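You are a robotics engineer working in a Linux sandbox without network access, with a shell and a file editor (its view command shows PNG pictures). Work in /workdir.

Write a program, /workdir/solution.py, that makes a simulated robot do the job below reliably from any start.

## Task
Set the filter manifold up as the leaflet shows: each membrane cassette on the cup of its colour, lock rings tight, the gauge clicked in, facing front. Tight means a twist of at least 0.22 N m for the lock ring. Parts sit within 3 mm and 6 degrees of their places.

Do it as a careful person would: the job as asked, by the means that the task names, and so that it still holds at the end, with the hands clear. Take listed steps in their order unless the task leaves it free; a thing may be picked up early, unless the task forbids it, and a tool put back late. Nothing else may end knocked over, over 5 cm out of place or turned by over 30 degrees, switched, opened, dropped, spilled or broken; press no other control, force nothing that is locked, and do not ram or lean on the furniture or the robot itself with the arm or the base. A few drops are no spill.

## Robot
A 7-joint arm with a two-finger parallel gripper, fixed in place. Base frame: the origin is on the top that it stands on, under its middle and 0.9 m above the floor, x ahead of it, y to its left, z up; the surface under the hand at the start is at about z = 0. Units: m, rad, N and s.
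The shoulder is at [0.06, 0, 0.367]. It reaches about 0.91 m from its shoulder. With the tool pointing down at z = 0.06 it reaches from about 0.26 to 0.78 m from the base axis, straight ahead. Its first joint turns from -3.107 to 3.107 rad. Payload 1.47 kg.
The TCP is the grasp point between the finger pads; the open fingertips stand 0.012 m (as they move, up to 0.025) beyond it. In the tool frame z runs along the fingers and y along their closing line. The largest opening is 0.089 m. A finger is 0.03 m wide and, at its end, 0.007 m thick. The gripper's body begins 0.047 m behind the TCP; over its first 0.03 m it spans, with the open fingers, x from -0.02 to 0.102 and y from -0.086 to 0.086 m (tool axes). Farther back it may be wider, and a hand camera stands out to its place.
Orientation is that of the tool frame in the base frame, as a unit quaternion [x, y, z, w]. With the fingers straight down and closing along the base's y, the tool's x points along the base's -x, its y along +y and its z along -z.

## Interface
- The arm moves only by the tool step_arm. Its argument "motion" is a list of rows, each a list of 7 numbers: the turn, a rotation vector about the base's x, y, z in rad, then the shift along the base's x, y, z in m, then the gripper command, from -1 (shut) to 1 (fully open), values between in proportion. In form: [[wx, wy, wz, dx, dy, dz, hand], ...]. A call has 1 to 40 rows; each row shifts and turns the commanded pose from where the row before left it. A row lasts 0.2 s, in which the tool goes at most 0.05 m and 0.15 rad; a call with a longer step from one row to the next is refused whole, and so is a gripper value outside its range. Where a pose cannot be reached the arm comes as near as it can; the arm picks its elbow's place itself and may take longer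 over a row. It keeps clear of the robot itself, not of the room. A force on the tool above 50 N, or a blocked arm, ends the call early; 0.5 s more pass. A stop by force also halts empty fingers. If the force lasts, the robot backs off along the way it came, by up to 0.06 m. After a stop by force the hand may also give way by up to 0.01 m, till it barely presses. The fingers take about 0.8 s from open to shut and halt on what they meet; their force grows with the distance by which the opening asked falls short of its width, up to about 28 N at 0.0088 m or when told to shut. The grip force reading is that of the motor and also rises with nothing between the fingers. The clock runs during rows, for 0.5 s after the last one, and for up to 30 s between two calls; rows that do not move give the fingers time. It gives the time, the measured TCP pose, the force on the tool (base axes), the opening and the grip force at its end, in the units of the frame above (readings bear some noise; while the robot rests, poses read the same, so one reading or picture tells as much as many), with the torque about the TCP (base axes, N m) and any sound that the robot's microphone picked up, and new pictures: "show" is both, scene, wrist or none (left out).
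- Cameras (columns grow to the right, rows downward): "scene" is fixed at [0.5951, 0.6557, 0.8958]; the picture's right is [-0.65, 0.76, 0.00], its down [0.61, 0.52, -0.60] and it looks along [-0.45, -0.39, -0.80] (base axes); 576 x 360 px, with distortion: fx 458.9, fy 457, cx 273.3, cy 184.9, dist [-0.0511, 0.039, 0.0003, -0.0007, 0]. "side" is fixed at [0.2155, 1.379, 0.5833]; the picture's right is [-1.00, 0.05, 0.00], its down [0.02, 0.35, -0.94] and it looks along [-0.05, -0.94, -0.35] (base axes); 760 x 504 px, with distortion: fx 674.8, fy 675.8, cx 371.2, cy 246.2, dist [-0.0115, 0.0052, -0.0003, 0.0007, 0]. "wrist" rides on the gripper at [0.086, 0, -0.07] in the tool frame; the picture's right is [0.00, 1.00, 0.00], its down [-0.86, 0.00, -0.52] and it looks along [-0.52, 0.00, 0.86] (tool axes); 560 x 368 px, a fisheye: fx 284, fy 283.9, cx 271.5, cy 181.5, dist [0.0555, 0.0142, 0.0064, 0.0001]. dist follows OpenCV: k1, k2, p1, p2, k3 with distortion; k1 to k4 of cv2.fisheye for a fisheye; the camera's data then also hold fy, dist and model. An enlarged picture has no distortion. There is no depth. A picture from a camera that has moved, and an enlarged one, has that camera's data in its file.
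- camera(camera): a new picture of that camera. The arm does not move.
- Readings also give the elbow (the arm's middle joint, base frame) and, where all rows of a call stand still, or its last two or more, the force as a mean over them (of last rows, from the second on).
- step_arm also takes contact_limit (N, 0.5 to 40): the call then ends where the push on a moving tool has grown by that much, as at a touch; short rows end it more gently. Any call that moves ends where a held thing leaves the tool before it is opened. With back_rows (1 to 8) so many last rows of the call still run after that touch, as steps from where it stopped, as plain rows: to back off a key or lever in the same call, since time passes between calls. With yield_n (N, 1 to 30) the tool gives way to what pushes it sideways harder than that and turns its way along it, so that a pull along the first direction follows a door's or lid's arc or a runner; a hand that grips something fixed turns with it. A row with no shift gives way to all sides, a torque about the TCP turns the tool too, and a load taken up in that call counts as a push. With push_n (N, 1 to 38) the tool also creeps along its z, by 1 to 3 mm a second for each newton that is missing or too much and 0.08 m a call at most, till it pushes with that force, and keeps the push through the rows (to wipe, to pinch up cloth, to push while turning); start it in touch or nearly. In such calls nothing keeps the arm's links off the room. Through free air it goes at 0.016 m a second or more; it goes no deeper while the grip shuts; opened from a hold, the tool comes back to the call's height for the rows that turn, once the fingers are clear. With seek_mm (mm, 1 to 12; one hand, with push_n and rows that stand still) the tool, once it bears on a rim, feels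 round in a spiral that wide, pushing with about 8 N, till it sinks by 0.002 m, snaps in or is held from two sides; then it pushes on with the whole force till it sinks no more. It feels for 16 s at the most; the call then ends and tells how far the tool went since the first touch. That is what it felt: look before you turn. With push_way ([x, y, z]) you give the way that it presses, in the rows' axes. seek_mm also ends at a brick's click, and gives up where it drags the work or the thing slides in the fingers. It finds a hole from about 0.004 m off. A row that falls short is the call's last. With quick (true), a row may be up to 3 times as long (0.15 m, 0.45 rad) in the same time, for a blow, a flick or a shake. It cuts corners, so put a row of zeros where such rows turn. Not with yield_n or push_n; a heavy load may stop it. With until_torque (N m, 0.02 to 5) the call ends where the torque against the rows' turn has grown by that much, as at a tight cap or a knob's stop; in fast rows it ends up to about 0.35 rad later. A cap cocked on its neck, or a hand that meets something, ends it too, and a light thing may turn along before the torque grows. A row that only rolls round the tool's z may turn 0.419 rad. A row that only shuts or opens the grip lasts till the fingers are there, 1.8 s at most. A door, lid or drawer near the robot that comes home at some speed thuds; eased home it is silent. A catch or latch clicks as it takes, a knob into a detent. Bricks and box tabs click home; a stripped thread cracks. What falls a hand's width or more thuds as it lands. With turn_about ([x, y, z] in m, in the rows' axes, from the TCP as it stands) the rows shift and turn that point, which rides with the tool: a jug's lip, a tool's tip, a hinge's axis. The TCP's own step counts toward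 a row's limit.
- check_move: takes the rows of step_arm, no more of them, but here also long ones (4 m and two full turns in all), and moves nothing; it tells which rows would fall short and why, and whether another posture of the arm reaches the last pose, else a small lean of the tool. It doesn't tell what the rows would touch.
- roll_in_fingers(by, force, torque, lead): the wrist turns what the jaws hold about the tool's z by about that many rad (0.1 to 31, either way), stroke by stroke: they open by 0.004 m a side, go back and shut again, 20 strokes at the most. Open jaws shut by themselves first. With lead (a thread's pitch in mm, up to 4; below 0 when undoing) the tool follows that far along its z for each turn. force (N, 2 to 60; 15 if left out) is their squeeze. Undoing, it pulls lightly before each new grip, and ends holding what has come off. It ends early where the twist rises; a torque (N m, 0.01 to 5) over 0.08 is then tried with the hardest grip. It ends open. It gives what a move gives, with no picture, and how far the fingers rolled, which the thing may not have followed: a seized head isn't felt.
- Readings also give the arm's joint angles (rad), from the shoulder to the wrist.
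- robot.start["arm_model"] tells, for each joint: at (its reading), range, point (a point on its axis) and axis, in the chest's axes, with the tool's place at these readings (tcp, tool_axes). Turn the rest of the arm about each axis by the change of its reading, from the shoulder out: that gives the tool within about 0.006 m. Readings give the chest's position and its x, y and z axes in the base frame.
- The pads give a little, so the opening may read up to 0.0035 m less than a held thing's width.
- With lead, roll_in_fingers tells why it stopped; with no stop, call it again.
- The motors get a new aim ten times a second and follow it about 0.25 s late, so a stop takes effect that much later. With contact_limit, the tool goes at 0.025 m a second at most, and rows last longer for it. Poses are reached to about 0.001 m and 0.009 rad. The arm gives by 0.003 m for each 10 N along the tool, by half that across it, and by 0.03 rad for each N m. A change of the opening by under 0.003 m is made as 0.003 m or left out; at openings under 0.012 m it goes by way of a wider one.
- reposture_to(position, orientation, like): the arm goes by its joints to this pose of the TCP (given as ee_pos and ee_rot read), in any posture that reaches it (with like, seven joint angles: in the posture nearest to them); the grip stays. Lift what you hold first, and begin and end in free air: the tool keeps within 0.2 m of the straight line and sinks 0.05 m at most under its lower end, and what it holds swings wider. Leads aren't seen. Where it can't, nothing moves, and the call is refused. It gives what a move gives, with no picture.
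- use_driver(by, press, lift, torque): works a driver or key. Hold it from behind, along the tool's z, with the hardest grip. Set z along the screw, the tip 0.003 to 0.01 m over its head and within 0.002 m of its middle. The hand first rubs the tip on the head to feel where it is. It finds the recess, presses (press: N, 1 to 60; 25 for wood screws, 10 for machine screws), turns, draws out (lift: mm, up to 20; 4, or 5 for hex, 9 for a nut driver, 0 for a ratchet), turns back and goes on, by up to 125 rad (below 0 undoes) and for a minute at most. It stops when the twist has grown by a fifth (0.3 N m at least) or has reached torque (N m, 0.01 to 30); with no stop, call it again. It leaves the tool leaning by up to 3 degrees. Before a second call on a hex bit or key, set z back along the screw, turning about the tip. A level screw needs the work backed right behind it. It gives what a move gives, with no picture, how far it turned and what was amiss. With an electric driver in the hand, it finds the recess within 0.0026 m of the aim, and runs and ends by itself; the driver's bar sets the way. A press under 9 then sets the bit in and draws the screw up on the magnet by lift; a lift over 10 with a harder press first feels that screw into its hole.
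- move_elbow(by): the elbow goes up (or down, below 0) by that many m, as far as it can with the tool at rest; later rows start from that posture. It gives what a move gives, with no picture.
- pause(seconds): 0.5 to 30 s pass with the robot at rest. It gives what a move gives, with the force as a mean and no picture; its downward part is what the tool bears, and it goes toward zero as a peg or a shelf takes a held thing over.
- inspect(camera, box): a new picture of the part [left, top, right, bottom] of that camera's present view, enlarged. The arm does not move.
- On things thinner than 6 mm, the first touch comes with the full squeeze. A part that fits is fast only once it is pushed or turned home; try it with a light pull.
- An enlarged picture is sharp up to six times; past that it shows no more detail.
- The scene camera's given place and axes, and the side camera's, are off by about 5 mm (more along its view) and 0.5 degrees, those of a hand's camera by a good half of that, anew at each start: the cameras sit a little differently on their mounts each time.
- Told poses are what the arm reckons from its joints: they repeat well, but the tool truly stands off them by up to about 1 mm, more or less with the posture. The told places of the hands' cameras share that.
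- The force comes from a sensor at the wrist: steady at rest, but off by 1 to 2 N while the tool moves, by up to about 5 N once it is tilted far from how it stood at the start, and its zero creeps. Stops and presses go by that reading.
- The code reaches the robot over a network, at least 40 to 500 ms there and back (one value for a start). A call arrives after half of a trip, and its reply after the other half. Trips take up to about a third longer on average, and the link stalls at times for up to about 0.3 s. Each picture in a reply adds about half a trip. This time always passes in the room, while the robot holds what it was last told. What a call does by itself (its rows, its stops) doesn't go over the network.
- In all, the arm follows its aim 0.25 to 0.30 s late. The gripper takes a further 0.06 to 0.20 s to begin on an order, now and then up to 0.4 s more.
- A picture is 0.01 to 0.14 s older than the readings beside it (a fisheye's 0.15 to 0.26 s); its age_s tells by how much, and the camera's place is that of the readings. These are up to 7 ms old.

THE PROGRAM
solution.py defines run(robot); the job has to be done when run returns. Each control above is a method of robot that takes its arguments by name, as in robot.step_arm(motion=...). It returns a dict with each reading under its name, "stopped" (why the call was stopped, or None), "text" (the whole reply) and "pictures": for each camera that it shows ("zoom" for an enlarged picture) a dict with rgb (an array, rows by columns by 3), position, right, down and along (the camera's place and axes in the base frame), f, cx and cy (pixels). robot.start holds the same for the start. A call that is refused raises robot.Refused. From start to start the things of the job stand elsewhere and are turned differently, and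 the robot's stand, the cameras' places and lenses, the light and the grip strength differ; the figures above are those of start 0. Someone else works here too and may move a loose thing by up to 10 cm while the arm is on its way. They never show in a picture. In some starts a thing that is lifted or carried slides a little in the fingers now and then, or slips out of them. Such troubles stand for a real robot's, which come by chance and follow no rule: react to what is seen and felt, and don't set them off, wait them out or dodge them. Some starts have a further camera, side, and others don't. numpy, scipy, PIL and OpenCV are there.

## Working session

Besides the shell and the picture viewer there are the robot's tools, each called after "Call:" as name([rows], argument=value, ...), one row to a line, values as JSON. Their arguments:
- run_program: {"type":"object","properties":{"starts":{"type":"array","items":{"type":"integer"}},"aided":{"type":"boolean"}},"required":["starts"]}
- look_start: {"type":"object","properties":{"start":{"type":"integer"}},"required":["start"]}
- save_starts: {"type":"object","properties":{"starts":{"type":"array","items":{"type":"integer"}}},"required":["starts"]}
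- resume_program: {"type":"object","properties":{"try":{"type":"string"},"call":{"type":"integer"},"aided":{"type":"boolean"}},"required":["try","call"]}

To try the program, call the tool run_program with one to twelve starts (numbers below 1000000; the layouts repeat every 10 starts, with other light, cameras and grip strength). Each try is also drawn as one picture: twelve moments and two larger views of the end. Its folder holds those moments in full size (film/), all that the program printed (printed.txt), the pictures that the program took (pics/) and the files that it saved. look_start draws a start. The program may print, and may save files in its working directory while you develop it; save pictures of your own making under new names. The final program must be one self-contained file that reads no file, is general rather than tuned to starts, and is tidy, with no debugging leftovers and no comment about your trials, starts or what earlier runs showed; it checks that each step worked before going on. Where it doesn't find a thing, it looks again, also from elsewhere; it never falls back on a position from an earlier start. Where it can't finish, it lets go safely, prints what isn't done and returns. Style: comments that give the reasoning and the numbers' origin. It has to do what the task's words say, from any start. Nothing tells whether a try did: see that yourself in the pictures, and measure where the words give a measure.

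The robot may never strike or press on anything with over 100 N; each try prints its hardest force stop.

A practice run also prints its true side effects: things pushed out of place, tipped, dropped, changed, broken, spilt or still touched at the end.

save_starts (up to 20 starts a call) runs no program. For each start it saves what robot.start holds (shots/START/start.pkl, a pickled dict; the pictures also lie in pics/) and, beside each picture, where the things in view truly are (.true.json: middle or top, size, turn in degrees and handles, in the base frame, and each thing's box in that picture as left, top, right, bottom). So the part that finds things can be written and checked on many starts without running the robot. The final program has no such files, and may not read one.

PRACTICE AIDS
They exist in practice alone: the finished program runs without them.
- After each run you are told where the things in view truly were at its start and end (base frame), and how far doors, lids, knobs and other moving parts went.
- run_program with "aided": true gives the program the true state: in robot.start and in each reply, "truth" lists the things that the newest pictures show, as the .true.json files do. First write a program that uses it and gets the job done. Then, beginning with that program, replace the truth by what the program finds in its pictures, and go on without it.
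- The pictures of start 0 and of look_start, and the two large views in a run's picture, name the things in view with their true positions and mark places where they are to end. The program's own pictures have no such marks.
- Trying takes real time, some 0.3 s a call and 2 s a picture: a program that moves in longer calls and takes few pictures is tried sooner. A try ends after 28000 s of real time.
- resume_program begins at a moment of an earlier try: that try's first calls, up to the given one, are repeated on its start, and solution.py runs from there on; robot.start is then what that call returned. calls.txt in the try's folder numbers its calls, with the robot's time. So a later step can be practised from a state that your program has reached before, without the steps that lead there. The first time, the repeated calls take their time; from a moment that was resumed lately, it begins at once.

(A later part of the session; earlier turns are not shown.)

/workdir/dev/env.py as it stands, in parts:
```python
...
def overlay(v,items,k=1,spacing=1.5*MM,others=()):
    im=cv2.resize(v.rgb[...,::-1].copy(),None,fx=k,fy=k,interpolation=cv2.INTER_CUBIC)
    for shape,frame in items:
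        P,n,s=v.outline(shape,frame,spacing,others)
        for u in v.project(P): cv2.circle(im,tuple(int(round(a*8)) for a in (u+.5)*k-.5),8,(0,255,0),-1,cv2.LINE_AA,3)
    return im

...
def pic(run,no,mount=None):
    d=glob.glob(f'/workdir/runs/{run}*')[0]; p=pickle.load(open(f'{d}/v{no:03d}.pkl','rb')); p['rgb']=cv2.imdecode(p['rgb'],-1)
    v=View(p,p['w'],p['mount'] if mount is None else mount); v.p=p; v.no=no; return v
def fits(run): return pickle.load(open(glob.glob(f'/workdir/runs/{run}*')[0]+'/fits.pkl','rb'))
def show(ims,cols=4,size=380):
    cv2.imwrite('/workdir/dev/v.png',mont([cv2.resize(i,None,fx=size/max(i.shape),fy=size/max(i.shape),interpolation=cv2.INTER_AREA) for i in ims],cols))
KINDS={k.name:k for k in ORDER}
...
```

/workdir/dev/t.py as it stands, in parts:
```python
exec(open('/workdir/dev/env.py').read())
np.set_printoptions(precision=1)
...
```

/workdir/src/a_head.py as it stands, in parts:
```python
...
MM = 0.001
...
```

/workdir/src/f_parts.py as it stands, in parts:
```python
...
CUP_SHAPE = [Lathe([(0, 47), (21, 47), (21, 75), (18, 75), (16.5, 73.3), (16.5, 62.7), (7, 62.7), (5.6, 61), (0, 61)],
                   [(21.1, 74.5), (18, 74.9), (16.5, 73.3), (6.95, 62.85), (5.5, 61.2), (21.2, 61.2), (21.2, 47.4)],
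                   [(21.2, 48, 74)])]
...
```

View /workdir/runs/034_start36/film.png

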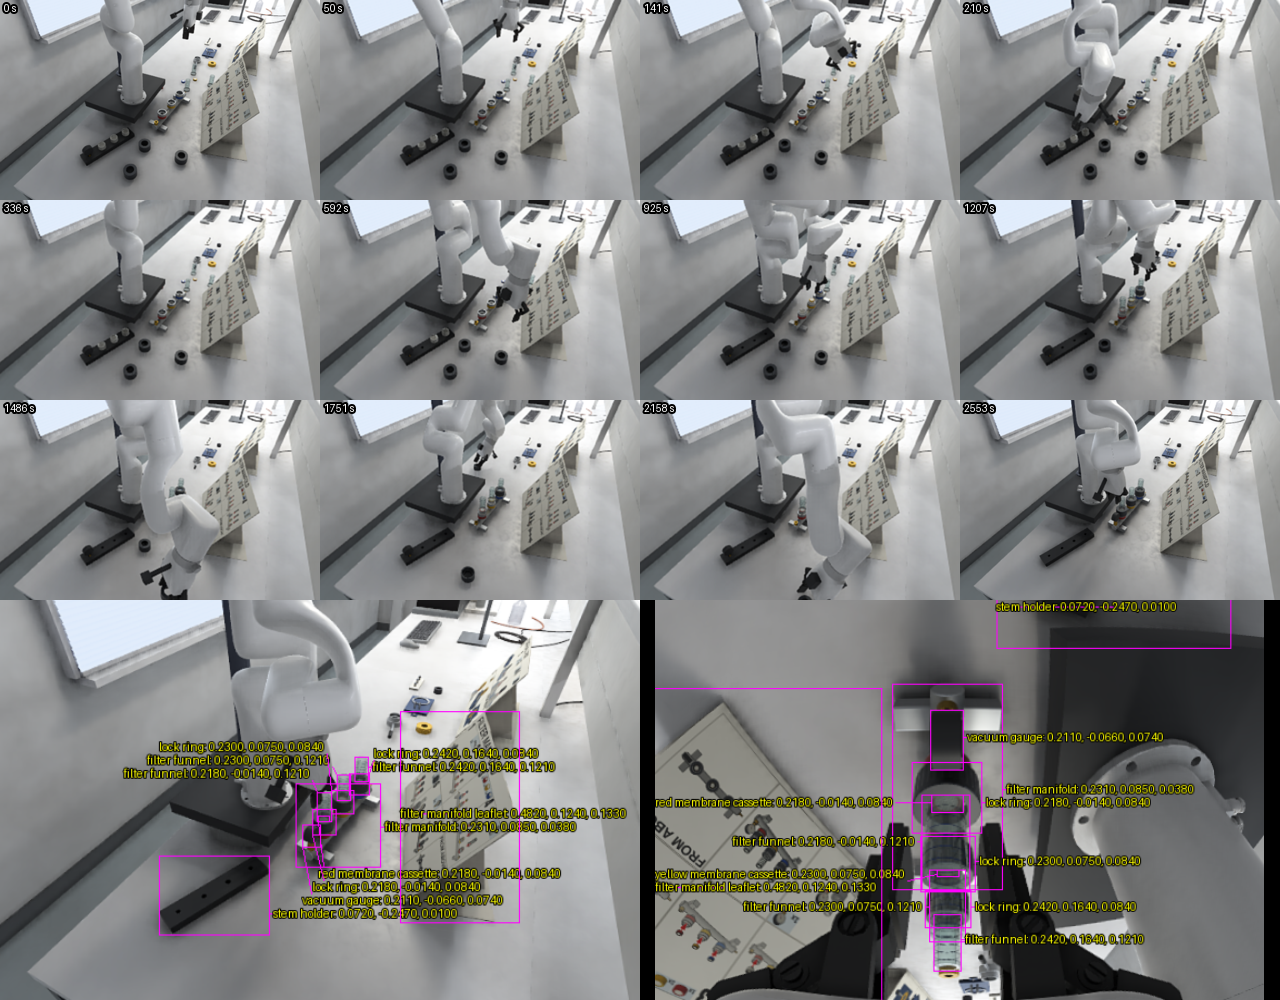

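```bash
cd /workdir; ls -la --time-style=full-iso runs/034_start3*/{solution.py,log.txt,v001.pkl}; grep -h "screw\|cpu" runs/034_start3*/log.txt | sed 's/0.00:[-0-9.]* //g' | cut -c1-600; awk '/=== fit gauge/{f=1} f' runs/034_start36/log.txt | grep -v "travel True" | cut -c1-200 | head -70
```

```text
-rw-r--r-- 1 agent agent  61175 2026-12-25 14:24:10.542907803 +0000 runs/034_start30/log.txt
-rw-r--r-- 1 agent agent 118654 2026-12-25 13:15:33.703816158 +0000 runs/034_start30/solution.py
-rw-r--r-- 1 agent agent 246991 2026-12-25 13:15:47.654737005 +0000 runs/034_start30/v001.pkl
-rw-r--r-- 1 agent agent  61696 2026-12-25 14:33:54.498907803 +0000 runs/034_start36/log.txt
-rw-r--r-- 1 agent agent 118654 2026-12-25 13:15:32.556939358 +0000 runs/034_start36/solution.py
-rw-r--r-- 1 agent agent 286007 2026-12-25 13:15:49.932558475 +0000 runs/034_start36/v001.pkl
[627 1026s] screw 0.3666666666666667 -3.14:0.05 3.14:0.01 -3.14:0.05 3.14:0.01 -3.14:0.04 3.14:0.00 -3.14:0.00 3.14:0.02 -3.14:0.02 3.14:-0.01 -3.14:0.05 3.14:0.00 -3.14:-0.08! -0.08:0.11 -0.08:0.18 -0.08:0.33 -0.08:0.28 -0.08:0.37 -0.08:0.48
[893 1516s] screw 0.4266666666666667 -3.14:-0.04 3.14:0.00 -3.14:-0.02 3.14:0.01 -3.14:0.02 3.14:0.00 -3.14:0.04 3.14:0.01 -3.14:0.04 3.14:0.01 -3.14:0.03 3.14:0.00 -3.14:0.17! -0.08:0.19 -0.08:-0.07 -0.08:0.18 -0.08:0.18 -0.08:0.28 -0.08:0.23 -0.08:0.18 -0.08:0.20 -0.08:0.44 -0.08:0.40 -0.08:0.47
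    if time.process_time() > _G.get('cpu', 1200) or _G['n'] > _G.get('calls', 1800): raise RuntimeError('practice limit')
[1164 2198s] cpu 1215.684963604
[758 1317s] screw 0.5033333333333334 -2.36:0.03 2.36:-0.03 -2.36:0.00 2.36:-0.02 -2.36:0.01 2.36:-0.02 -2.36:-0.06 2.36:-0.03 -2.36:-0.06 2.36:-0.02 -2.36:-0.01 2.36:-0.02 -2.36:0.01 2.36:-0.03 -2.36:0.10 2.36:-0.03 -2.36:0.09! -0.08:-0.03 -0.08:0.28 -0.08:0.03 -0.08:-0.01 -0.08:0.38 -0.08:0.49 -0.08:0.55
[1079 1916s] screw 0.38999999999999996 -3.14:0.03 3.14:0.00 -3.14:0.03 3.14:-0.02 -3.14:0.02 3.14:-0.02 -3.14:-0.01 3.14:-0.02 -3.14:-0.06 3.14:-0.02 -3.14:-0.06 3.14:-0.01 -3.14:-0.13! -0.08:-0.07 -0.08:0.21 -0.08:0.01 -0.08:0.01 -0.08:0.44 -0.08:0.15 -0.08:0.15 -0.08:0.25 -0.08:0.41 -0.08:0.48
[1321 2374s] screw 0.44 -2.36:0.01 2.36:0.00 -2.36:0.03 2.36:-0.02 -2.36:0.03 2.36:-0.01 -2.36:0.02 2.36:-0.01 -2.36:0.05 2.36:-0.01 -2.36:-0.05 2.36:-0.01 -2.36:-0.03 2.36:-0.02 -2.36:-0.12 2.36:-0.02 -2.36:-0.02! -0.08:0.09 -0.08:0.15 -0.08:0.13 -0.08:0.33 -0.08:0.43 -0.08:0.50
[1462 2553s] cpu 876.870778743
[1325 2379s] === fit gauge port
[1325 2379s] transfer gauge lean 0 width 20 cost 0.4 seat (1s)
[1331 2390s]    fit measure_part/locate [251] q 0.55 at [  36.9 -329.9    8.6] tilt 3.5 gauge err [ 0.9 -1.   0.1] truetilt 0
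[1334 2394s] go_in short 0.3 F [1.3, -0.4, -0.3] miss [-0.5 -0.4] (0s)
[1335 2396s] squeeze w 0.0201 F [1.1, -0.2, -0.3] (0s)
[1339 2400s]    locate_held [252] q 0.55 moved [ 2.2  3.4 -0. ] tilt 1.5 gauge err [ 0.6 -0.5  0.7] truetilt 1 (1s)
[1342 2404s]    TRUTH vacuum gauge [ 230. -441.  211.] tilt 27 yaw -108.0
[1343 2404s] REFUSED reposture_to it found no way there; nothing moved
[1344 2404s] REFUSED reposture_to it found no way there; nothing moved
[1346 2407s]    TRUTH vacuum gauge [ 222. -373.  160.] tilt 25 yaw -124.0
[1347 2409s]    TRUTH vacuum gauge [ 187. -184.  215.] tilt 5 yaw -129.0
[1349 2412s]    TRUTH vacuum gauge [212. -62. 132.] tilt 0 yaw -97.0
[1351 2413s]    locate_held [253] q 0.50 moved [-0.   0.  -0.1] tilt 0.0 gauge err [0.4 0.1 0.9] truetilt 0 (1s)
[1352 2413s]    fit measure_seat/locate_seat [254] q 0.92 at [211.3 -65.6   0.1] tilt 0.0 
[1354 2416s]    step_arm stop: stopped in row 7: the arm was blocked (arm near the robot's  heard None F [1.4, -0.2, -1.0] z 0.1295
[1354 2416s] go_in short 36.6 F [1.4, -0.2, -1.0] miss [-0.   1.2] (0s)
[1355 2417s]    step_arm stop: stopped in row 4: the arm was blocked (arm near the robot's  heard None F [1.4, -0.4, -1.0] z 0.1263
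[1360 2421s]    locate_held [255] q 0.51 moved [ 0.1  0.1 -0.1] tilt 0.1 gauge err [ 0.6 -0.1  0.5] truetilt 0 (1s)
[1361 2421s]    fit measure_seat/locate_seat [256] q 0.90 at [211.1 -65.4   0.1] tilt 0.0 
[1363 2424s]    step_arm stop: stopped in row 8: the arm was blocked (arm near the robot's  heard None F [1.3, -0.5, -1.1] z 0.1248
[1363 2424s] go_in short 31.9 F [1.3, -0.5, -1.1] miss [-0.1  0.2] (0s)
[1364 2425s]    step_arm stop: stopped in row 3: the arm was blocked (arm near the robot's  heard None F [0.9, -0.2, -1.1] z 0.1218
[1369 2429s]    locate_held [257] q 0.53 moved [ 0.  -0.   0.1] tilt 0.2 gauge err [0.5 0.7 0.7] truetilt 0 (1s)
[1370 2429s]    fit measure_seat/locate_seat [258] q 0.90 at [211.2 -65.3   0.1] tilt 0.0 
[1372 2432s]    step_arm stop: stopped in row 6: the arm was blocked (arm near the robot's  heard None F [1.5, 0.1, -1.4] z 0.1323
[1372 2432s] go_in short 39.4 F [1.5, 0.1, -1.4] miss [0.9 1.1] (0s)
[1373 2433s]    step_arm stop: stopped in row 4: the arm was blocked (arm near the robot's  heard None F [1.1, 0.0, -0.8] z 0.1291
[1374 2435s] PRINT gauge (port): the part would not go onto its seat
[1374 2435s] === regain [210.5 -63.8 154.2]
[1377 2439s]    TRUTH vacuum gauge [ 314. -250.  127.] tilt 20 yaw -64.0
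[1378 2439s] REFUSED reposture_to it found no way there; nothing moved
[1379 2441s]    TRUTH vacuum gauge [ 217. -406.  160.] tilt 23 yaw -36.0
[1380 2443s]    TRUTH vacuum gauge [   1. -409.  251.] tilt 15 yaw -13.0
[1382 2445s]    TRUTH vacuum gauge [  36. -330.   99.] tilt 0 yaw 0.0
[1384 2446s]    locate_held [259] q 0.58 moved [-0.1 -0.1 -0.4] tilt 0.2 gauge err [-0.3  0.8  0.4] truetilt 0 (1s)
[1387 2451s] go_in short 0.3 F [1.1, -0.1, -0.1] miss [0.4 0.1] (0s)
[1388 2452s]    TRUTH vacuum gauge [  39. -330.   40.] tilt 0 yaw 0.0
[1394 2460s]    fit <genexpr>/locate_seat [260] q 0.90 at [211.2 -65.3   0. ] tilt 0.0 
[1394 2460s] === fit gauge port
[1394 2460s] transfer gauge lean 0 width 20 cost 0.2 seat (1s)
[1399 2467s]    fit measure_part/locate [261] q 0.54 at [  38.4 -329.2    8.1] tilt 0.2 gauge err [-0.7  0.7 -0.4] truetilt 0
[1402 2472s] go_in short -0.1 F [1.0, -0.3, -0.4] miss [ 0.4 -0.6] (0s)
[1403 2473s] squeeze w 0.0201 F [1.4, -0.3, -0.1] (0s)
[1404 2475s]    TRUTH stem holder [  73. -247.   10.] tilt 0 yaw -113.0
[1407 2477s]    locate_held [262] q 0.61 moved [-0.9  0.5 -4.6] tilt 0.1 gauge err [-0.2  0.9 -0.1] truetilt 0 (1s)
[1410 2482s]    TRUTH vacuum gauge [ 322. -450.  234.] tilt 39 yaw -47.0
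[1411 2482s] REFUSED reposture_to it found no way there; nothing moved
[1412 2482s] REFUSED reposture_to it found no way there; nothing moved
[1413 2482s] REFUSED reposture_to it found no way there; nothing moved
[1413 2482s] travel False dev 1.28 (1s)
[1413 2482s] PRINT gauge (port): the part can't be brought to its seat as it is held
[1413 2482s] === regain [ 311.4 -436.8  254.8]
[1415 2485s]    TRUTH vacuum gauge [ 321. -450.  375.] tilt 39 yaw -48.0
[1418 2489s]    locate_held [263] q 0.67 moved [-0.1  0.  -0.2] tilt 0.2 gauge err [0.1 0.7 0.3] truetilt 1 (1s)
[1421 2494s] go_in short 0.4 F [1.2, -0.5, -1.0] miss [0.  0.1] (0s)
[1424 2498s] === fit gauge port
[1424 2498s] transfer gauge lean 15 width 20 cost 0.1 seat (2s)
[1428 2503s]    fit measure_part/locate [264] q 0.51 at [  37.  -330.3    8.2] tilt 0.2 gauge err [-0.  -0.4 -0.3] truetilt 0
[1431 2508s] go_in short -0.0 F [0.5, -0.6, -0.8] miss [ 0.2 -0. ] (0s)
[1432 2509s] squeeze w 0.0201 F [1.4, 0.1, -0.1] (0s)
[1436 2514s]    locate_held [265] q 0.68 moved [0.6 0.2 0.5] tilt 0.4 gauge err [0.5 0.6 0.1] truetilt 0 (1s)
[1440 2525s]    TRUTH vacuum gauge [ 314. -199.  124.] tilt 11 yaw -167.0
[1441 2528s]    TRUTH vacuum gauge [209. -78. 123.] tilt 3 yaw -97.0
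[1443 2529s]    locate_held [266] q 0.45 moved [ 0.1  1.5 -8.9] tilt 3.9 gauge err [-0.1  1.3  0.3] truetilt 3 (1s)
[1444 2529s]    fit measure_seat/locate_seat [267] q 0.92 at [211.2 -65.1   0.1] tilt 0.0 
[1448 2532s]    locate_held [268] q 0.47 moved [-0.  -0.3  0.2] tilt 0.1 gauge err [0.5 1.4 0.2] truetilt 0 (1s)
[1449 2532s]    fit measure_seat/locate_seat [269] q 0.87 at [211.1 -65.2  -0. ] tilt 0.0 
[1452 2538s]    step_arm stop: stopped in row 7: the force on the tool changed by as much a heard None F [1.0, 1.9, -1.3] z 0.1108
[1452 2538s] go_in short 11.2 F [1.0, 1.9, -1.3] miss [0.2 0.5] (0s)
[1453 2541s]    step_arm stop: stopped in row 7: the force on the tool changed by as much a heard None F [1.1, 2.6, 0.9] z 0.1026
```

```bash
cd /workdir; grep -B12 -A12 "PRINT support" runs/034_start36/log.txt | cut -c1-200; echo; tail -42 runs/034_start30/log.txt | grep -v "travel True" | cut -c1-200 | head -24; grep -h "measure_seat" runs/034*/log.txt | awk '{printf "%s ", $7}'; grep -c REFUSED runs/034*/log.txt
```

```text
[279 468s]    locate_held [83] q 0.76 moved [-0.  -0.1 -0. ] tilt 0.2 support err [-0.3 -0.1  0.5] truetilt 0 (1s)
[280 468s]    fit measure_seat/locate_seat [84] q 0.88 at [241.7 166.5   0.1] tilt 0.0 
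[283 474s] go_in short 0.5 F [0.4, 0.1, -0.4] miss [-0.2 -0.3] (0s)
[285 476s]    TRUTH filter support [242. 167.  66.] tilt 0 yaw 74.0
[289 480s]    fit look_on/locate_seated [85] q 0.81 at [241.1 166.4  49.1] tilt 0.0 support err [-0.9 -0.6  0.1] truetilt 0
[289 480s] look_on blue support sits True support light mid [241.1 166.4  66.1] tilt 0.0 support err [-0.9 -0.6  0.1] truetilt 0 local [ 0.2 -0.6 49. ] (0s)
[289 480s] === fit support yellow
[289 480s] transfer support lean 30 width 32 cost 0.3 seat (3s)
[293 490s] travel True dev 0.02 (0s)
[295 491s]    fit measure_part/locate [86] q 0.90 at [  84.4 -216.7    5.7] tilt 0.2 support err [ 0.4  0.4 -0.3] truetilt 0
[298 496s]    step_arm stop: stopped in row 6: the force on the tool changed by as much a heard None F [0.5, 0.1, 1.1] z 0.0606
[298 496s] go_in short 5.1 F [0.5, 0.1, 1.1] miss [ 0.8 -1.2] (0s)
[298 496s] PRINT support (yellow): the fingers met something on the way to the part
[298 496s] === regain [  84.  -222.    60.6]
[316 521s] circle [  84.  -222.    60.6] views [87, 88, 89, 90] (2s)
[316 521s] candidates support spots 170 [[84.0, -216.0, 23.0, 0], [249.0, -65.0, 16.0, 90], [163.0, 70.0, 14.0, 52], [649.0, -470.0, 14.0, 52]] (62s)
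[320 557s]    fit confirm/locate [91] q 0.89 at [  84.4 -216.6    5.7] tilt 0.2 support err [ 0.4  0.4 -0.3] truetilt 0
[323 560s]    fit confirm/locate [91, 92] q 0.76 at [  84.2 -216.5    6. ] tilt 0.1 support err [0.2 0.5 0. ] truetilt 0
[323 560s]    locate_fallen [91, 92] q 0.76 at [  84.2 -216.5    6. ] tilt 0.1 support err [0.2 0.5 0. ] truetilt 0 (3s)
[323 560s] confirm support light mid [  84.2 -216.5   23. ] tilt 0.1 support err [0.2 0.5 0. ] truetilt 0 (5s)
[323 560s] candidates gauge spots 170 [[639.0, -477.0, 24.0, 112], [705.0, -494.0, 10.0, 90], [544.0, -656.0, 40.0, 0], [351.0, 176.0, 10.0, 90]] (88s)
[323 560s] confirm None (0s)
[323 560s] confirm None (0s)
[323 560s] confirm None (0s)
[327 596s]    fit confirm/locate [93] q 0.08 at [384.4 161.   10. ] tilt 90.0 gauge err [319.4 500.3 -29.9] truetilt 0

    self.take_stock(views, busy_spots(changes), rejected, fallen=True)
    ~~~~~~~~~~~~~~~^^^^^^^^^^^^^^^^^^^^^^^^^^^^^^^^^^^^^^^^^^^^^^^^^^^
  File "solution.py", line 2198, in g
    t = time.process_time(); r = f(s, *a, **k)
                                 ~^^^^^^^^^^^^
  File "solution.py", line 1688, in take_stock
    part = self.confirm(kind, frame, fallen, askew=fallen and rank < 2)
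  File "solution.py", line 2198, in g
    t = time.process_time(); r = f(s, *a, **k)
                                 ~^^^^^^^^^^^^
  File "solution.py", line 1718, in confirm
    while len(views) < 2 and self.face(kind.shape, frame, middle, views):
                             ~~~~~~~~~^^^^^^^^^^^^^^^^^^^^^^^^^^^^^^^^^^
  File "solution.py", line 1596, in face
    return any(np.isfinite(costs[i]) and self.go_to(tools[i]) for i in np.argsort(costs)[:6])
  File "solution.py", line 1596, in <genexpr>
    return any(np.isfinite(costs[i]) and self.go_to(tools[i]) for i in np.argsort(costs)[:6])
                                         ~~~~~~~~~~^^^^^^^^^^
  File "solution.py", line 1569, in go_to
    return np.isfinite(cost) and self.arm.travel(joints[0], balls, solids, floor)
                                 ~~~~~~~~~~~~~~~^^^^^^^^^^^^^^^^^^^^^^^^^^^^^^^^^
  File "solution.py", line 474, in travel
    if waypoints and all(self.pass_through(waypoint) for waypoint in waypoints):
                     ~~~^^^^^^^^^^^^^^^^^^^^^^^^^^^^^^^^^^^^^^^^^^^^^^^^^^^^^^^
0.88 0.89 0.87 0.61 0.74 0.74 0.66 0.49 0.56 0.32 0.36 0.36 0.34 0.29 0.60 0.38 0.31 0.25 0.27 0.33 0.35 0.42 0.88 0.88 0.85 0.60 0.67 0.59 0.65 0.62 0.52 0.71 0.39 0.34 0.25 0.30 0.32 0.33 0.44 0.31 0.32 0.30 0.37 0.41 0.29 0.32 0.36 0.36 0.92 0.90 0.90 0.92 0.87 runs/034_start30/log.txt:1
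runs/034_start36/log.txt:21
```

```bash
cd /workdir; for d in runs/030_* ; do echo $d $(stat -c %y $d/v001.pkl | cut -c12-19) $(stat -c %y $d/log.txt | cut -c12-19) $(tail -1 $d/log.txt) $(ls $d/v*.pkl | wc -l); done; for r in 034_start36 034_start30; do for f in runs/$r/[sr]0*.pkl runs/$r/[sr]1*.pkl; do n=$(basename $f .pkl | cut -c2- | sed 's/^0*//'); echo $(stat -c %y $f | cut -c12-19) $(grep -m1 "^\[$n .*===" runs/$r/log.txt); done | sort | awk 'NR<26'; done; nproc; uptime
```

```text
runs/030_start20 11:58:08 12:33:56 [787 1261s] cpu 600.230673103 192
runs/030_start21 11:58:02 [2 0s] cpu 0.788373954 0
runs/030_start22 11:57:59 [2 0s] cpu 0.700281652 0
runs/030_start23 11:58:34 12:31:51 [653 1045s] cpu 666.664637183 164
runs/030_start24 11:58:34 12:06:20 [249 297s] cpu 119.721209466 43
runs/030_start25 11:58:10 12:36:44 [741 1455s] cpu 651.379376881 187
runs/030_start26 11:57:45 12:18:25 [559 882s] cpu 178.779131776 113
runs/030_start27 11:57:35 [2 0s] cpu 0.523904573 0
runs/030_start28 11:57:43 12:21:15 [537 913s] cpu 150.893045841 118
runs/030_start29 11:57:34 [2 0s] cpu 0.51028679 0
13:25:47 [261 438s] === fit support blue
13:27:03 [289 480s] === fit support yellow
13:27:27 [298 496s] === regain [ 84. -222. 60.6]
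13:38:05 [399 738s] === fit support yellow
13:39:08 [432 791s] === fit support red
13:40:08 [462 838s] === fit cassette blue
13:41:06 [494 879s] === fit cassette yellow
13:42:03 [523 922s] === fit cassette red
13:43:02 [555 974s] === fit funnel blue
13:44:09 [586 1022s] === fit funnel yellow
13:45:27 [615 1070s] === fit funnel red
13:46:38 [647 1123s] === fit lock ring blue
13:53:36 [762 1322s] === fit lock ring yellow
13:55:17 [795 1382s] === regain [231.6 76.8 222.8]
13:56:44 [826 1429s] === fit lock ring yellow
13:58:00 [849 1471s] === regain [231.7 76.4 223.6]
13:59:19 [878 1512s] === fit lock ring yellow
14:00:05 [894 1544s] === regain [ 368.4 -344.2 199.6]
14:01:04 [913 1583s] === fit lock ring yellow
14:02:32 [937 1632s] === regain [230.4 77.7 222.4]
14:03:32 [958 1667s] === fit lock ring yellow
14:04:01 [970 1692s] === regain [ 30.6 442.7 117.5]
14:04:57 [991 1731s] === fit lock ring yellow
14:12:13 [1083 1921s] === fit lock ring red
14:15:28 [1135 2046s] === regain [ 403.4 -380.3 102.2]

13:24:20 [216 383s] === fit support blue
13:25:39 [250 440s] === fit support yellow
13:26:53 [280 478s] === fit support red
13:28:07 [309 515s] === fit cassette blue
13:29:08 [336 551s] === fit cassette yellow
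13:29:20 [345 566s] === regain [ 83. 448.7 30.9]
13:30:40 [366 621s] === fit cassette yellow
13:31:30 [395 661s] === fit cassette red
13:32:37 [423 702s] === fit funnel blue
13:33:54 [452 740s] === fit funnel yellow
13:35:17 [481 780s] === fit funnel red
13:36:51 [511 826s] === fit lock ring blue
13:37:39 [531 852s] === regain [260.1 162.1 222.5]
13:38:24 [552 882s] === fit lock ring blue
13:43:42 [631 1031s] === fit lock ring yellow
13:44:36 [653 1064s] === regain [266.3 76.7 225.3]
13:45:24 [674 1096s] === fit lock ring yellow
13:46:09 [695 1131s] === regain [266.1 75.5 225.9]
13:48:27 [726 1207s] === fit funnel yellow
13:49:45 [752 1248s] === fit lock ring yellow
13:50:36 [770 1284s] === regain [ 400. -380.8 217.6]
13:51:40 [789 1325s] === fit lock ring yellow
14:00:31 [910 1542s] === regain [263.9 14.8 246.1]
2
 14:36:58 up  7:31,  0 users,  load average: 0.29, 0.19, 0.34stat: cannot statx 'runs/030_start21/v001.pkl': No such file or directory
ls: cannot access 'runs/030_start21/v*.pkl': No such file or directory
stat: cannot statx 'runs/030_start22/v001.pkl': No such file or directory
ls: cannot access 'runs/030_start22/v*.pkl': No such file or directory
stat: cannot statx 'runs/030_start27/v001.pkl': No such file or directory
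ls: cannot access 'runs/030_start27/v*.pkl': No such file or directory
stat: cannot statx 'runs/030_start29/v001.pkl': No such file or directory
ls: cannot access 'runs/030_start29/v*.pkl': No such file or directory
stat: cannot statx 'runs/034_start30/[sr]1*.pkl': No such file or directory
```

```bash
cd /workdir; for r in 034_start30 034_start36; do awk '/=== fit/{exit} 1' runs/$r/log.txt | grep -v "fit confirm\|TRUTH\|confirm [a-z]" | cut -c1-190; done
```

```text
[56 62s] sweep 14 (2s)
[83 116s] calibrate 12 mount [-0.7 -1.6  3.6] [ 0.6  8.4 -8.9] places [[259.8, 161.8, -0.2], [259.0, 71.5, -0.0], [258.2, -19.3, 0.1], [258.2, -72.1, 0.3]] (0s)
[83 116s] calibrate 12 mount [-0.9 -1.4  4. ] [  1.4   9.4 -10.2] places [[259.7, 161.7, -0.2], [259.1, 71.5, -0.1], [258.5, -19.1, 0.1], [258.7, -71.6, 0.4]] (0s)
[83 116s] candidates cassette spots 356 [[163.0, 290.0, 6.0, 0], [84.0, 444.0, 6.0, 0], [310.0, 696.0, 6.0, 0], [707.0, -544.0, 6.0, 0], [577.0, -556.0, 6.0, 0]] (9s)
[90 145s] confirm None (0s)
[90 145s] confirm None (0s)
[90 145s] confirm None (0s)
[90 145s] candidates lock ring spots 356 [[232.0, -272.0, 16.0, 0], [226.0, -144.0, 16.0, 0], [324.0, -181.0, 16.0, 0], [96.0, -258.0, 16.0, 0], [72.0, -327.0, 16.0, 0], [136.0, -146.0, 16.0
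[102 174s] candidates support spots 356 [[96.0, -264.0, 23.0, 0], [116.0, -206.0, 23.0, 0], [132.0, -149.0, 23.0, 0], [193.0, 666.0, 23.0, 0], [242.0, 842.0, 23.0, 0], [226.0, 846.0, 23.0, 0
[111 194s] candidates gauge spots 356 [[80.0, -322.0, 40.0, 0], [76.0, -346.0, 40.0, 0], [157.0, -135.0, 40.0, 0]] (1s)
[117 203s] candidates funnel spots 356 [[161.0, 476.0, 38.0, 0], [688.0, -470.0, 38.0, 0], [230.0, 318.0, 38.0, 0], [290.0, 316.0, 38.0, 0], [116.0, 263.0, 38.0, 0], [210.0, 792.0, 38.0, 0]]
[127 230s] confirm None (1s)
[127 230s] confirm None (0s)
[139 246s] confirm None (2s)
[139 246s] confirm None (0s)
[139 246s] take_stock missing [0, 1, 1, 0, 0] leaflets 1 (52s)
[193 318s] sweep 13 (7s)
[193 318s] candidates cassette spots 374 [[114.0, 267.0, 6.0, 0]] (12s)
[199 343s] candidates funnel spots 374 [[-147.0, -154.0, 38.0, 0], [159.0, 480.0, 38.0, 0], [686.0, -470.0, 38.0, 0], [855.0, -218.0, 38.0, 0]] (10s)
[208 368s] confirm None (2s)
[216 383s] take_stock missing [0, 0, 0, 0, 0] leaflets 1 (26s)
[57 70s] sweep 14 (3s)
[81 120s] calibrate 12 mount [2.3 2.6 0.2] [-3.9  1.1 -0.9] places [[242.4, 167.0, -0.3], [231.2, 77.3, -0.2], [220.0, -12.4, -0.1], [214.8, -61.3, 0.5]] (0s)
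[81 120s] calibrate 14 mount [1.4 2.8 0.4] [-4.5  3.1  2.4] places [[242.5, 166.8, -0.2], [231.1, 77.3, -0.0], [219.7, -12.4, 0.0], [213.3, -63.8, 0.1]] (0s)
[81 120s] candidates cassette spots 376 [[96.0, 259.0, 6.0, 0], [197.0, 379.0, 6.0, 0], [257.0, 434.0, 6.0, 0], [316.0, 688.0, 6.0, 0], [218.0, 788.0, 6.0, 0], [285.0, 788.0, 6.0, 0]] (9s)
[91 152s] candidates lock ring spots 376 [[222.0, -315.0, 16.0, 0], [375.0, -169.0, 16.0, 0], [214.0, -179.0, 16.0, 0], [58.0, -270.0, 16.0, 0], [106.0, -156.0, 16.0, 0], [84.0, -212.0, 16.0
[109 189s] confirm None (1s)
[115 197s] confirm None (1s)
[121 204s] confirm None (1s)
[127 211s] confirm None (1s)
[127 211s] candidates support spots 376 [[60.0, -272.0, 23.0, 0], [84.0, -218.0, 23.0, 0], [108.0, -161.0, 23.0, 0], [218.0, -181.0, 23.0, 0], [204.0, 670.0, 23.0, 0], [236.0, 848.0, 23.0, 0
[136 230s] candidates gauge spots 376 [[35.0, -324.0, 40.0, 0], [130.0, -115.0, 40.0, 0], [63.0, -336.0, 40.0, 0], [19.0, -332.0, 40.0, 0]] (1s)
[142 241s] confirm None (2s)
[149 251s] confirm None (1s)
[156 262s] confirm None (2s)
[162 270s] confirm None (2s)
[162 270s] candidates funnel spots 376 [[363.0, 414.0, 38.0, 0], [228.0, 499.0, 38.0, 0], [244.0, 306.0, 38.0, 0], [684.0, -480.0, 38.0, 0], [222.0, 802.0, 38.0, 0], [579.0, 680.0, 38.0, 0]]
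[174 300s] take_stock missing [0, 0, 0, 1, 1] leaflets 1 (61s)
[229 372s] sweep 14 (4s)
[229 372s] candidates lock ring spots 372 [[214.0, -179.0, 16.0, 0], [36.0, -329.0, 16.0, 0], [569.0, -570.0, 16.0, 0], [508.0, 656.0, 16.0, 0]] (13s)
[235 401s] candidates gauge spots 372 [[35.0, -328.0, 40.0, 0], [68.0, -245.0, 40.0, 0], [138.0, -155.0, 40.0, 0], [21.0, -340.0, 40.0, 0]] (1s)
[241 410s] confirm None (2s)
[247 419s] confirm None (2s)
[254 428s] confirm None (1s)
[261 438s] confirm None (1s)
[261 438s] take_stock missing [0, 0, 0, 0, 1] leaflets 1 (22s)
```

```bash
cd /workdir; awk -F'[[ ]' '$2>=695 && $2<=730 || $2>=885 && $2<=935' runs/034_start30/log.txt | grep -v "travel True\|squeeze\|screw" | cut -c1-210; grep -n "^1354\|^1355\|^298 " runs/034_start36/calls.txt | cut -c1-700; sed -n '297,299p;1354,1356p' runs/034_start36/calls.txt | cut -c1-300
```

```text
[695 1131s]    fit measure_seat/locate_seat [141] q 0.29 at [259.5  71.    0.3] tilt 0.0 
[695 1131s] PRINT lock ring (yellow): the seat is not seen where it was
[695 1131s] === regain [266.1  75.5 225.9]
[699 1140s]    TRUTH lock ring [ 394. -379.  232.] tilt 0 yaw -60.0
[701 1142s]    TRUTH lock ring [ 394. -379.   92.] tilt 0 yaw -60.0
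[703 1143s]    locate_held [142] q 0.80 moved [-0.1  0.1 -0. ] tilt 0.1 lock ring err [2.3 2.9 1.1] truetilt 0 (1s)
[705 1147s]    TRUTH lock ring [ 386. -372.   34.] tilt 0 yaw -60.0
[706 1148s] go_in short 1.1 F [-0.9, -1.0, 1.2] miss [-0.3  0.4] (0s)
[707 1150s]    TRUTH lock ring [ 387. -372.   16.] tilt 0 yaw -60.0
[715 1163s]    fit <genexpr>/locate_seat [143] q 0.34 at [260.5  70.3   0.1] tilt 0.0 
[715 1163s]    fit <genexpr>/locate_seat [143] q 0.42 at [260.1  70.7   0.1] tilt 0.0 
[716 1163s]    fit look_on/locate_seated [144] q 0.63 at [260.4  70.   83.2] tilt 0.3 funnel err [-0.8 -0.8 -0.3] truetilt 0
[719 1168s]    fit look_on/locate_seated [144, 145] q 0.37 at [261.7  70.2  75.6] tilt 0.2 funnel err [ 0.6 -0.8 -7.9] truetilt 0
[722 1174s]    fit look_on/locate_seated [144, 145, 146] q 0.29 at [261.8  70.4  76.4] tilt 0.2 funnel err [ 0.6 -0.6 -7.1] truetilt 0
[722 1174s]    fit g/locate_askew [144, 145, 146] q 0.40 at [261.7  69.9  84.4] tilt 0.6 funnel err [ 0.4 -0.9  0.9] truetilt 0
[722 1174s]    fit g/locate_askew [144, 145, 146] q 0.39 at [261.7  69.9  84.5] tilt 0.5 funnel err [ 0.5 -0.8  1. ] truetilt 0
[722 1174s]    fit g/locate_askew [144, 145, 146] q 0.22 at [261.4  69.4  76.8] tilt 2.3 funnel err [ 0.9 -0.2 -6.7] truetilt 0
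[722 1174s]    fit g/locate_askew [144, 145, 146] q 0.27 at [263.   71.7  84.4] tilt 2.3 funnel err [ 0.8 -0.3  0.8] truetilt 0
[722 1174s]    fit g/locate_askew [144, 145, 146] q 0.17 at [262.   64.2  73.9] tilt 32.6 funnel err [  0.9  13.4 -15.5] truetilt 0
[722 1174s]    fit g/locate_askew [144, 145, 146] q 0.22 at [262.8  64.6  84.4] tilt 6.2 funnel err [ 0.8 -2.5  0.7] truetilt 0
[722 1174s]    fit g/locate_askew [144, 145, 146] q 0.13 at [261.9  63.8  73.6] tilt 34.0 funnel err [  0.9  13.8 -16.4] truetilt 0
[722 1174s]    fit g/locate_askew [144, 145, 146] q 0.13 at [262.7  67.2  69.3] tilt 26.1 funnel err [  1.2  12.7 -18. ] truetilt 0
[722 1174s]    locate_askew [144, 145, 146] q 0.40 at [261.7  69.9  84.4] tilt 0.6 funnel err [ 0.4 -0.9  0.9] truetilt 0 (59s)
[722 1174s] look_on yellow funnel sits False funnel light mid [261.4  70.1 121.9] tilt 0.6 funnel err [ 0.4 -0.9  0.9] truetilt 0 local [ 2.7  1.7 84.3] (63s)
[725 1207s]    fit <genexpr>/locate_seat [147] q 0.41 at [257.  -19.7   0.6] tilt 0.0 
[726 1207s]    fit look_on/locate_seated [148] q 0.56 at [255.9 -19.4  82.2] tilt 0.5 funnel err [-1.3 -0.1 -1.3] truetilt 0
[726 1207s] look_on red funnel sits True funnel light mid [255.7 -19.1 119.7] tilt 0.5 funnel err [-1.3 -0.1 -1.3] truetilt 0 local [ 2.  -0.9 81.5] (0s)
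[726 1207s] === fit funnel yellow
[726 1207s] transfer funnel lean 15 width 29 cost 0.2 seat (10s)
[730 1221s]    fit measure_part/locate [149] q 0.59 at [261.2  71.9  84.5] tilt 0.5 funnel err [-0.2  0.8  1. ] truetilt 0
[897 1520s]    fit look_on/locate_seated [173] q 0.42 at [262.2  69.4  68.5] tilt 1.3 lock ring err [ 1.9 -1.8 -0. ] truetilt 0
[904 1533s]    fit look_on/locate_seated [173, 174] q 0.39 at [261.5  70.1  70.9] tilt 0.6 lock ring err [ 1.6 -0.7  2.4] truetilt 0
[910 1542s]    fit look_on/locate_seated [173, 174, 175] q 0.30 at [261.6  70.1  71. ] tilt 0.6 lock ring err [ 1.6 -0.7  2.5] truetilt 0
[910 1542s]    fit g/locate_askew [173, 174, 175] q 0.52 at [259.8  69.   70.3] tilt 0.4 lock ring err [-0.3 -1.9  1.8] truetilt 0
[910 1542s]    fit g/locate_askew [173, 174, 175] q 0.51 at [259.8  69.   70.3] tilt 0.4 lock ring err [-0.3 -1.9  1.8] truetilt 0
[910 1542s]    fit g/locate_askew [173, 174, 175] q 0.37 at [259.6  70.8  68.5] tilt 3.3 lock ring err [-0.2 -1.1  0. ] truetilt 0
[910 1542s]    fit g/locate_askew [173, 174, 175] q 0.33 at [259.7  68.6  69.8] tilt 2.8 lock ring err [ 0.1 -1.8  1.3] truetilt 0
[910 1542s]    fit g/locate_askew [173, 174, 175] q 0.38 at [259.6  69.2 100.4] tilt 179.1 lock ring err [-0.2 -2.   0.9] truetilt 0
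[910 1542s]    fit g/locate_askew [173, 174, 175] q 0.26 at [261.   70.7  68.8] tilt 4.8 lock ring err [-0.2 -0.9  0.2] truetilt 0
[910 1542s]    fit g/locate_askew [173, 174, 175] q 0.30 at [260.4  69.  100.8] tilt 178.6 lock ring err [ 0.  -2.   1.3] truetilt 0
[910 1542s]    fit g/locate_askew [173, 174, 175] q 0.37 at [259.5  69.5 100.9] tilt 178.5 lock ring err [-0.4 -1.9  1.4] truetilt 0
[910 1542s]    locate_askew [173, 174, 175] q 0.52 at [259.8  69.   70.3] tilt 0.4 lock ring err [-0.3 -1.9  1.8] truetilt 0 (33s)
[910 1542s] look_on yellow lock ring sits False None local 0 (36s)
[910 1542s] PRINT lock ring (yellow): the part is not fast
[910 1542s] === regain [263.9  14.8 246.1]
[916 1580s]    fit look_on/locate_seated [176] q 0.50 at [263.   70.1  73.3] tilt 1.0 lock ring err [ 3.2 -0.7  4.8] truetilt 0
[916 1580s] look_on yellow lock ring sits True lock ring light mid [263.2  70.3  88.8] tilt 1.0 lock ring err [ 3.2 -0.7  4.8] truetilt 0 local [ 1.3 -0.8 72.9] (1s)
[919 1583s]    fit <genexpr>/locate_seat [177] q 0.33 at [261.1  70.    0.5] tilt 0.0 
[919 1583s]    fit <genexpr>/locate_seat [177] q 0.17 at [260.7  70.1   0.5] tilt 0.0 
298:298 496.4 s step_arm
1354:1354 2430.2 s check_move
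1355:1355 2432.0 s step_arm
297 494.3 s step_arm
298 496.4 s step_arm
299 497.4 s step_arm
1354 2430.2 s check_move
1355 2432.0 s step_arm
1356 2433.3 s step_arm
```

```bash
cd /workdir; cat > dev/ov.py <<'E'
"""ov.py RUN no [no...] : overlays of the last fit in each view"""
exec(open('/workdir/dev/env.py').read())
run=sys.argv[1]; F=fits(run); ims=[]
for no in map(int,sys.argv[2:]):
    v=pic(run,no); fs=[f for f in F if no in f['views']]; items=[]; t=''
    if fs:
        f=fs[-1]; t=f"{f['q']:.2f}"
        items=[(KINDS[f['kind']].shape if f['kind'] in KINDS else CUP_SHAPE,f['frame'])]
    im=overlay(v,items,spacing=4*MM); cv2.putText(im,f'{no} {t}',(5,30),0,1,(0,0,255),2); ims.append(im)
show(ims,4,400)
E
python dev/ov.py 034_start36 158 160 161 165 170 172 179 86; grep "fit confirm" runs/034_start36/log.txt | head -42 | cut -c1-150 | awk '{$1="";$2="";$3="";$4="";print}'
```

```text
    [29] q 0.95 at [ 96.9 258. -0. ] tilt 0.2 cassette err [-0.1 0. -0.5] truetilt 0
    [30] q 0.95 at [196.4 378.6 -0. ] tilt 0.2 cassette err [ 0.4 0.6 -0.5] truetilt 0
    [31] q 0.91 at [256.6 434.7 -0.1] tilt 0.1 cassette err [ 0.5 0.7 -0.6] truetilt 0
    [32] q 0.90 at [ 222.8 -314.9 0.1] tilt 0.1 lock ring err [-0.2 0.1 -0.4] truetilt 0
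    [32, 33] q 0.69 at [ 222.9 -315.1 0.2] tilt 0.1 lock ring err [-0.1 -0.1 -0.3] truetilt 0
    [34] q 0.93 at [ 376. -169.1 -0. ] tilt 0.1 lock ring err [ 0. -0.1 -0.5] truetilt 0
    [35] q 0.82 at [ 214.5 -179.7 0.3] tilt 0.0 lock ring err [ 0.5 0.3 -0.2] truetilt 0
    [35, 36] q 0.63 at [ 214. -179.3 0.1] tilt 0.1 lock ring err [-0. 0.8 -0.4] truetilt 0
    [37] q 0.11 at [ 60.4 -270.2 0.1] tilt 0.2 lock ring err [-162.6 44.8 -0.4] truetilt 0
    [37, 38] q 0.13 at [ 62.6 -264.7 -0.4] tilt 0.3 lock ring err [-160.5 50.3 -0.9] truetilt 0
    [39] q 0.21 at [ 110.3 -155.5 -0.2] tilt 0.6 lock ring err [-103.6 24.5 -0.7] truetilt 0
    [39, 40] q 0.15 at [ 110.6 -155.1 -0.6] tilt 0.2 lock ring err [-103.4 25. -1.1] truetilt 0
    [41] q 0.13 at [ 85.3 -215.3 -0.1] tilt 0.1 lock ring err [-128.7 -35.3 -0.6] truetilt 0
    [41, 42] q 0.10 at [ 85.5 -215.3 -0.1] tilt 0.1 lock ring err [-128.5 -35.3 -0.6] truetilt 0
    [43] q 0.93 at [ 59.6 -271.1 5.8] tilt 0.2 support err [-0.4 0.9 -0.2] truetilt 0
    [44] q 0.90 at [ 83.8 -216.1 5.8] tilt 0.2 support err [-0.2 0.9 -0.2] truetilt 0
    [45] q 0.89 at [ 107.9 -161.5 5.7] tilt 0.2 support err [-0.2 0.5 -0.3] truetilt 0
    [46] q 0.32 at [ 36.9 -326.3 8. ] tilt 0.4 gauge err [ 1.1 0.6 -0.5] truetilt 0
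    [46, 47] q 0.38 at [ 36.3 -326.5 8.5] tilt 0.0 gauge err [ 0.3 0.5 -0. ] truetilt 0
    [48] q 0.12 at [ 131.6 -120.6 8. ] tilt 0.6 gauge err [ 95.3 206.6 -0.5] truetilt 0
    [48, 49] q 0.08 at [ 131.2 -121.8 8.1] tilt 0.3 gauge err [ 95.1 205.3 -0.4] truetilt 0
    [50] q 0.11 at [ 68.7 -341.8 7.9] tilt 0.1 gauge err [ 32.8 -14.8 -0.6] truetilt 0
    [50, 51] q 0.13 at [ 62.2 -329.8 8.3] tilt 0.7 gauge err [26.6 -2.8 -0.2] truetilt 0
    [52] q 0.07 at [ 13.6 -337.3 8. ] tilt 0.2 gauge err [-22.4 -10.2 -0.5] truetilt 0
    [52, 53] q 0.10 at [ 27.6 -327.4 7.8] tilt 0.3 gauge err [-8.6 -0.3 -0.7] truetilt 0
    [54] q 0.74 at [360.3 414.3 0.1] tilt 0.1 funnel err [-0.7 -0.7 -0.4] truetilt 0
    [55] q 0.80 at [226. 500.1 0.1] tilt 0.1 funnel err [ 0. -0.9 -0.4] truetilt 0
    [56] q 0.75 at [243.1 306.3 0. ] tilt 0.0 funnel err [ 0.1 -0.7 -0.5] truetilt 0
    [71] q 0.81 at [ 214.6 -179.8 0.1] tilt 0.0 lock ring err [ 0.6 0.2 -0.4] truetilt 0
    [71, 72] q 0.62 at [ 214.1 -179.5 0.1] tilt 0.1 lock ring err [ 0.1 0.6 -0.4] truetilt 0
    [73] q 0.55 at [ 35.6 -326.1 7.7] tilt 0.2 gauge err [-0.5 1. -0.8] truetilt 0
    [73, 74] q 0.40 at [ 36.6 -326.7 7.7] tilt 0.2 gauge err [ 0.5 0.4 -0.8] truetilt 0
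    [75] q 0.11 at [ 74. -240.9 8. ] tilt 0.4 gauge err [38.1 86.2 -0.5] truetilt 0
    [75, 76] q 0.12 at [ 67.5 -251.4 7.9] tilt 0.3 gauge err [31.6 75.7 -0.6] truetilt 0
    [77] q 0.16 at [ 137.6 -161.9 8.1] tilt 0.5 gauge err [101.8 165. -0.4] truetilt 0
    [77, 78] q 0.08 at [ 130.9 -156.1 8.1] tilt 0.3 gauge err [ 95. 170.9 -0.4] truetilt 0
    [79] q 0.11 at [ 17.2 -337.8 8. ] tilt 0.3 gauge err [-18.8 -10.6 -0.5] truetilt 0
    [79, 80] q 0.10 at [ 18.5 -339.5 8.2] tilt 0.2 gauge err [-17.6 -12.5 -0.3] truetilt 0
    [91] q 0.89 at [ 84.4 -216.6 5.7] tilt 0.2 support err [ 0.4 0.4 -0.3] truetilt 0
    [91, 92] q 0.76 at [ 84.2 -216.5 6. ] tilt 0.1 support err [0.2 0.5 0. ] truetilt 0
    [93] q 0.08 at [384.4 161. 10. ] tilt 90.0 gauge err [319.4 500.3 -29.9] truetilt 0
    [93, 94] q 0.04 at [380.1 162.3 9.8] tilt 90.1 gauge err [317.3 505.9 -30.2] truetilt 0
```

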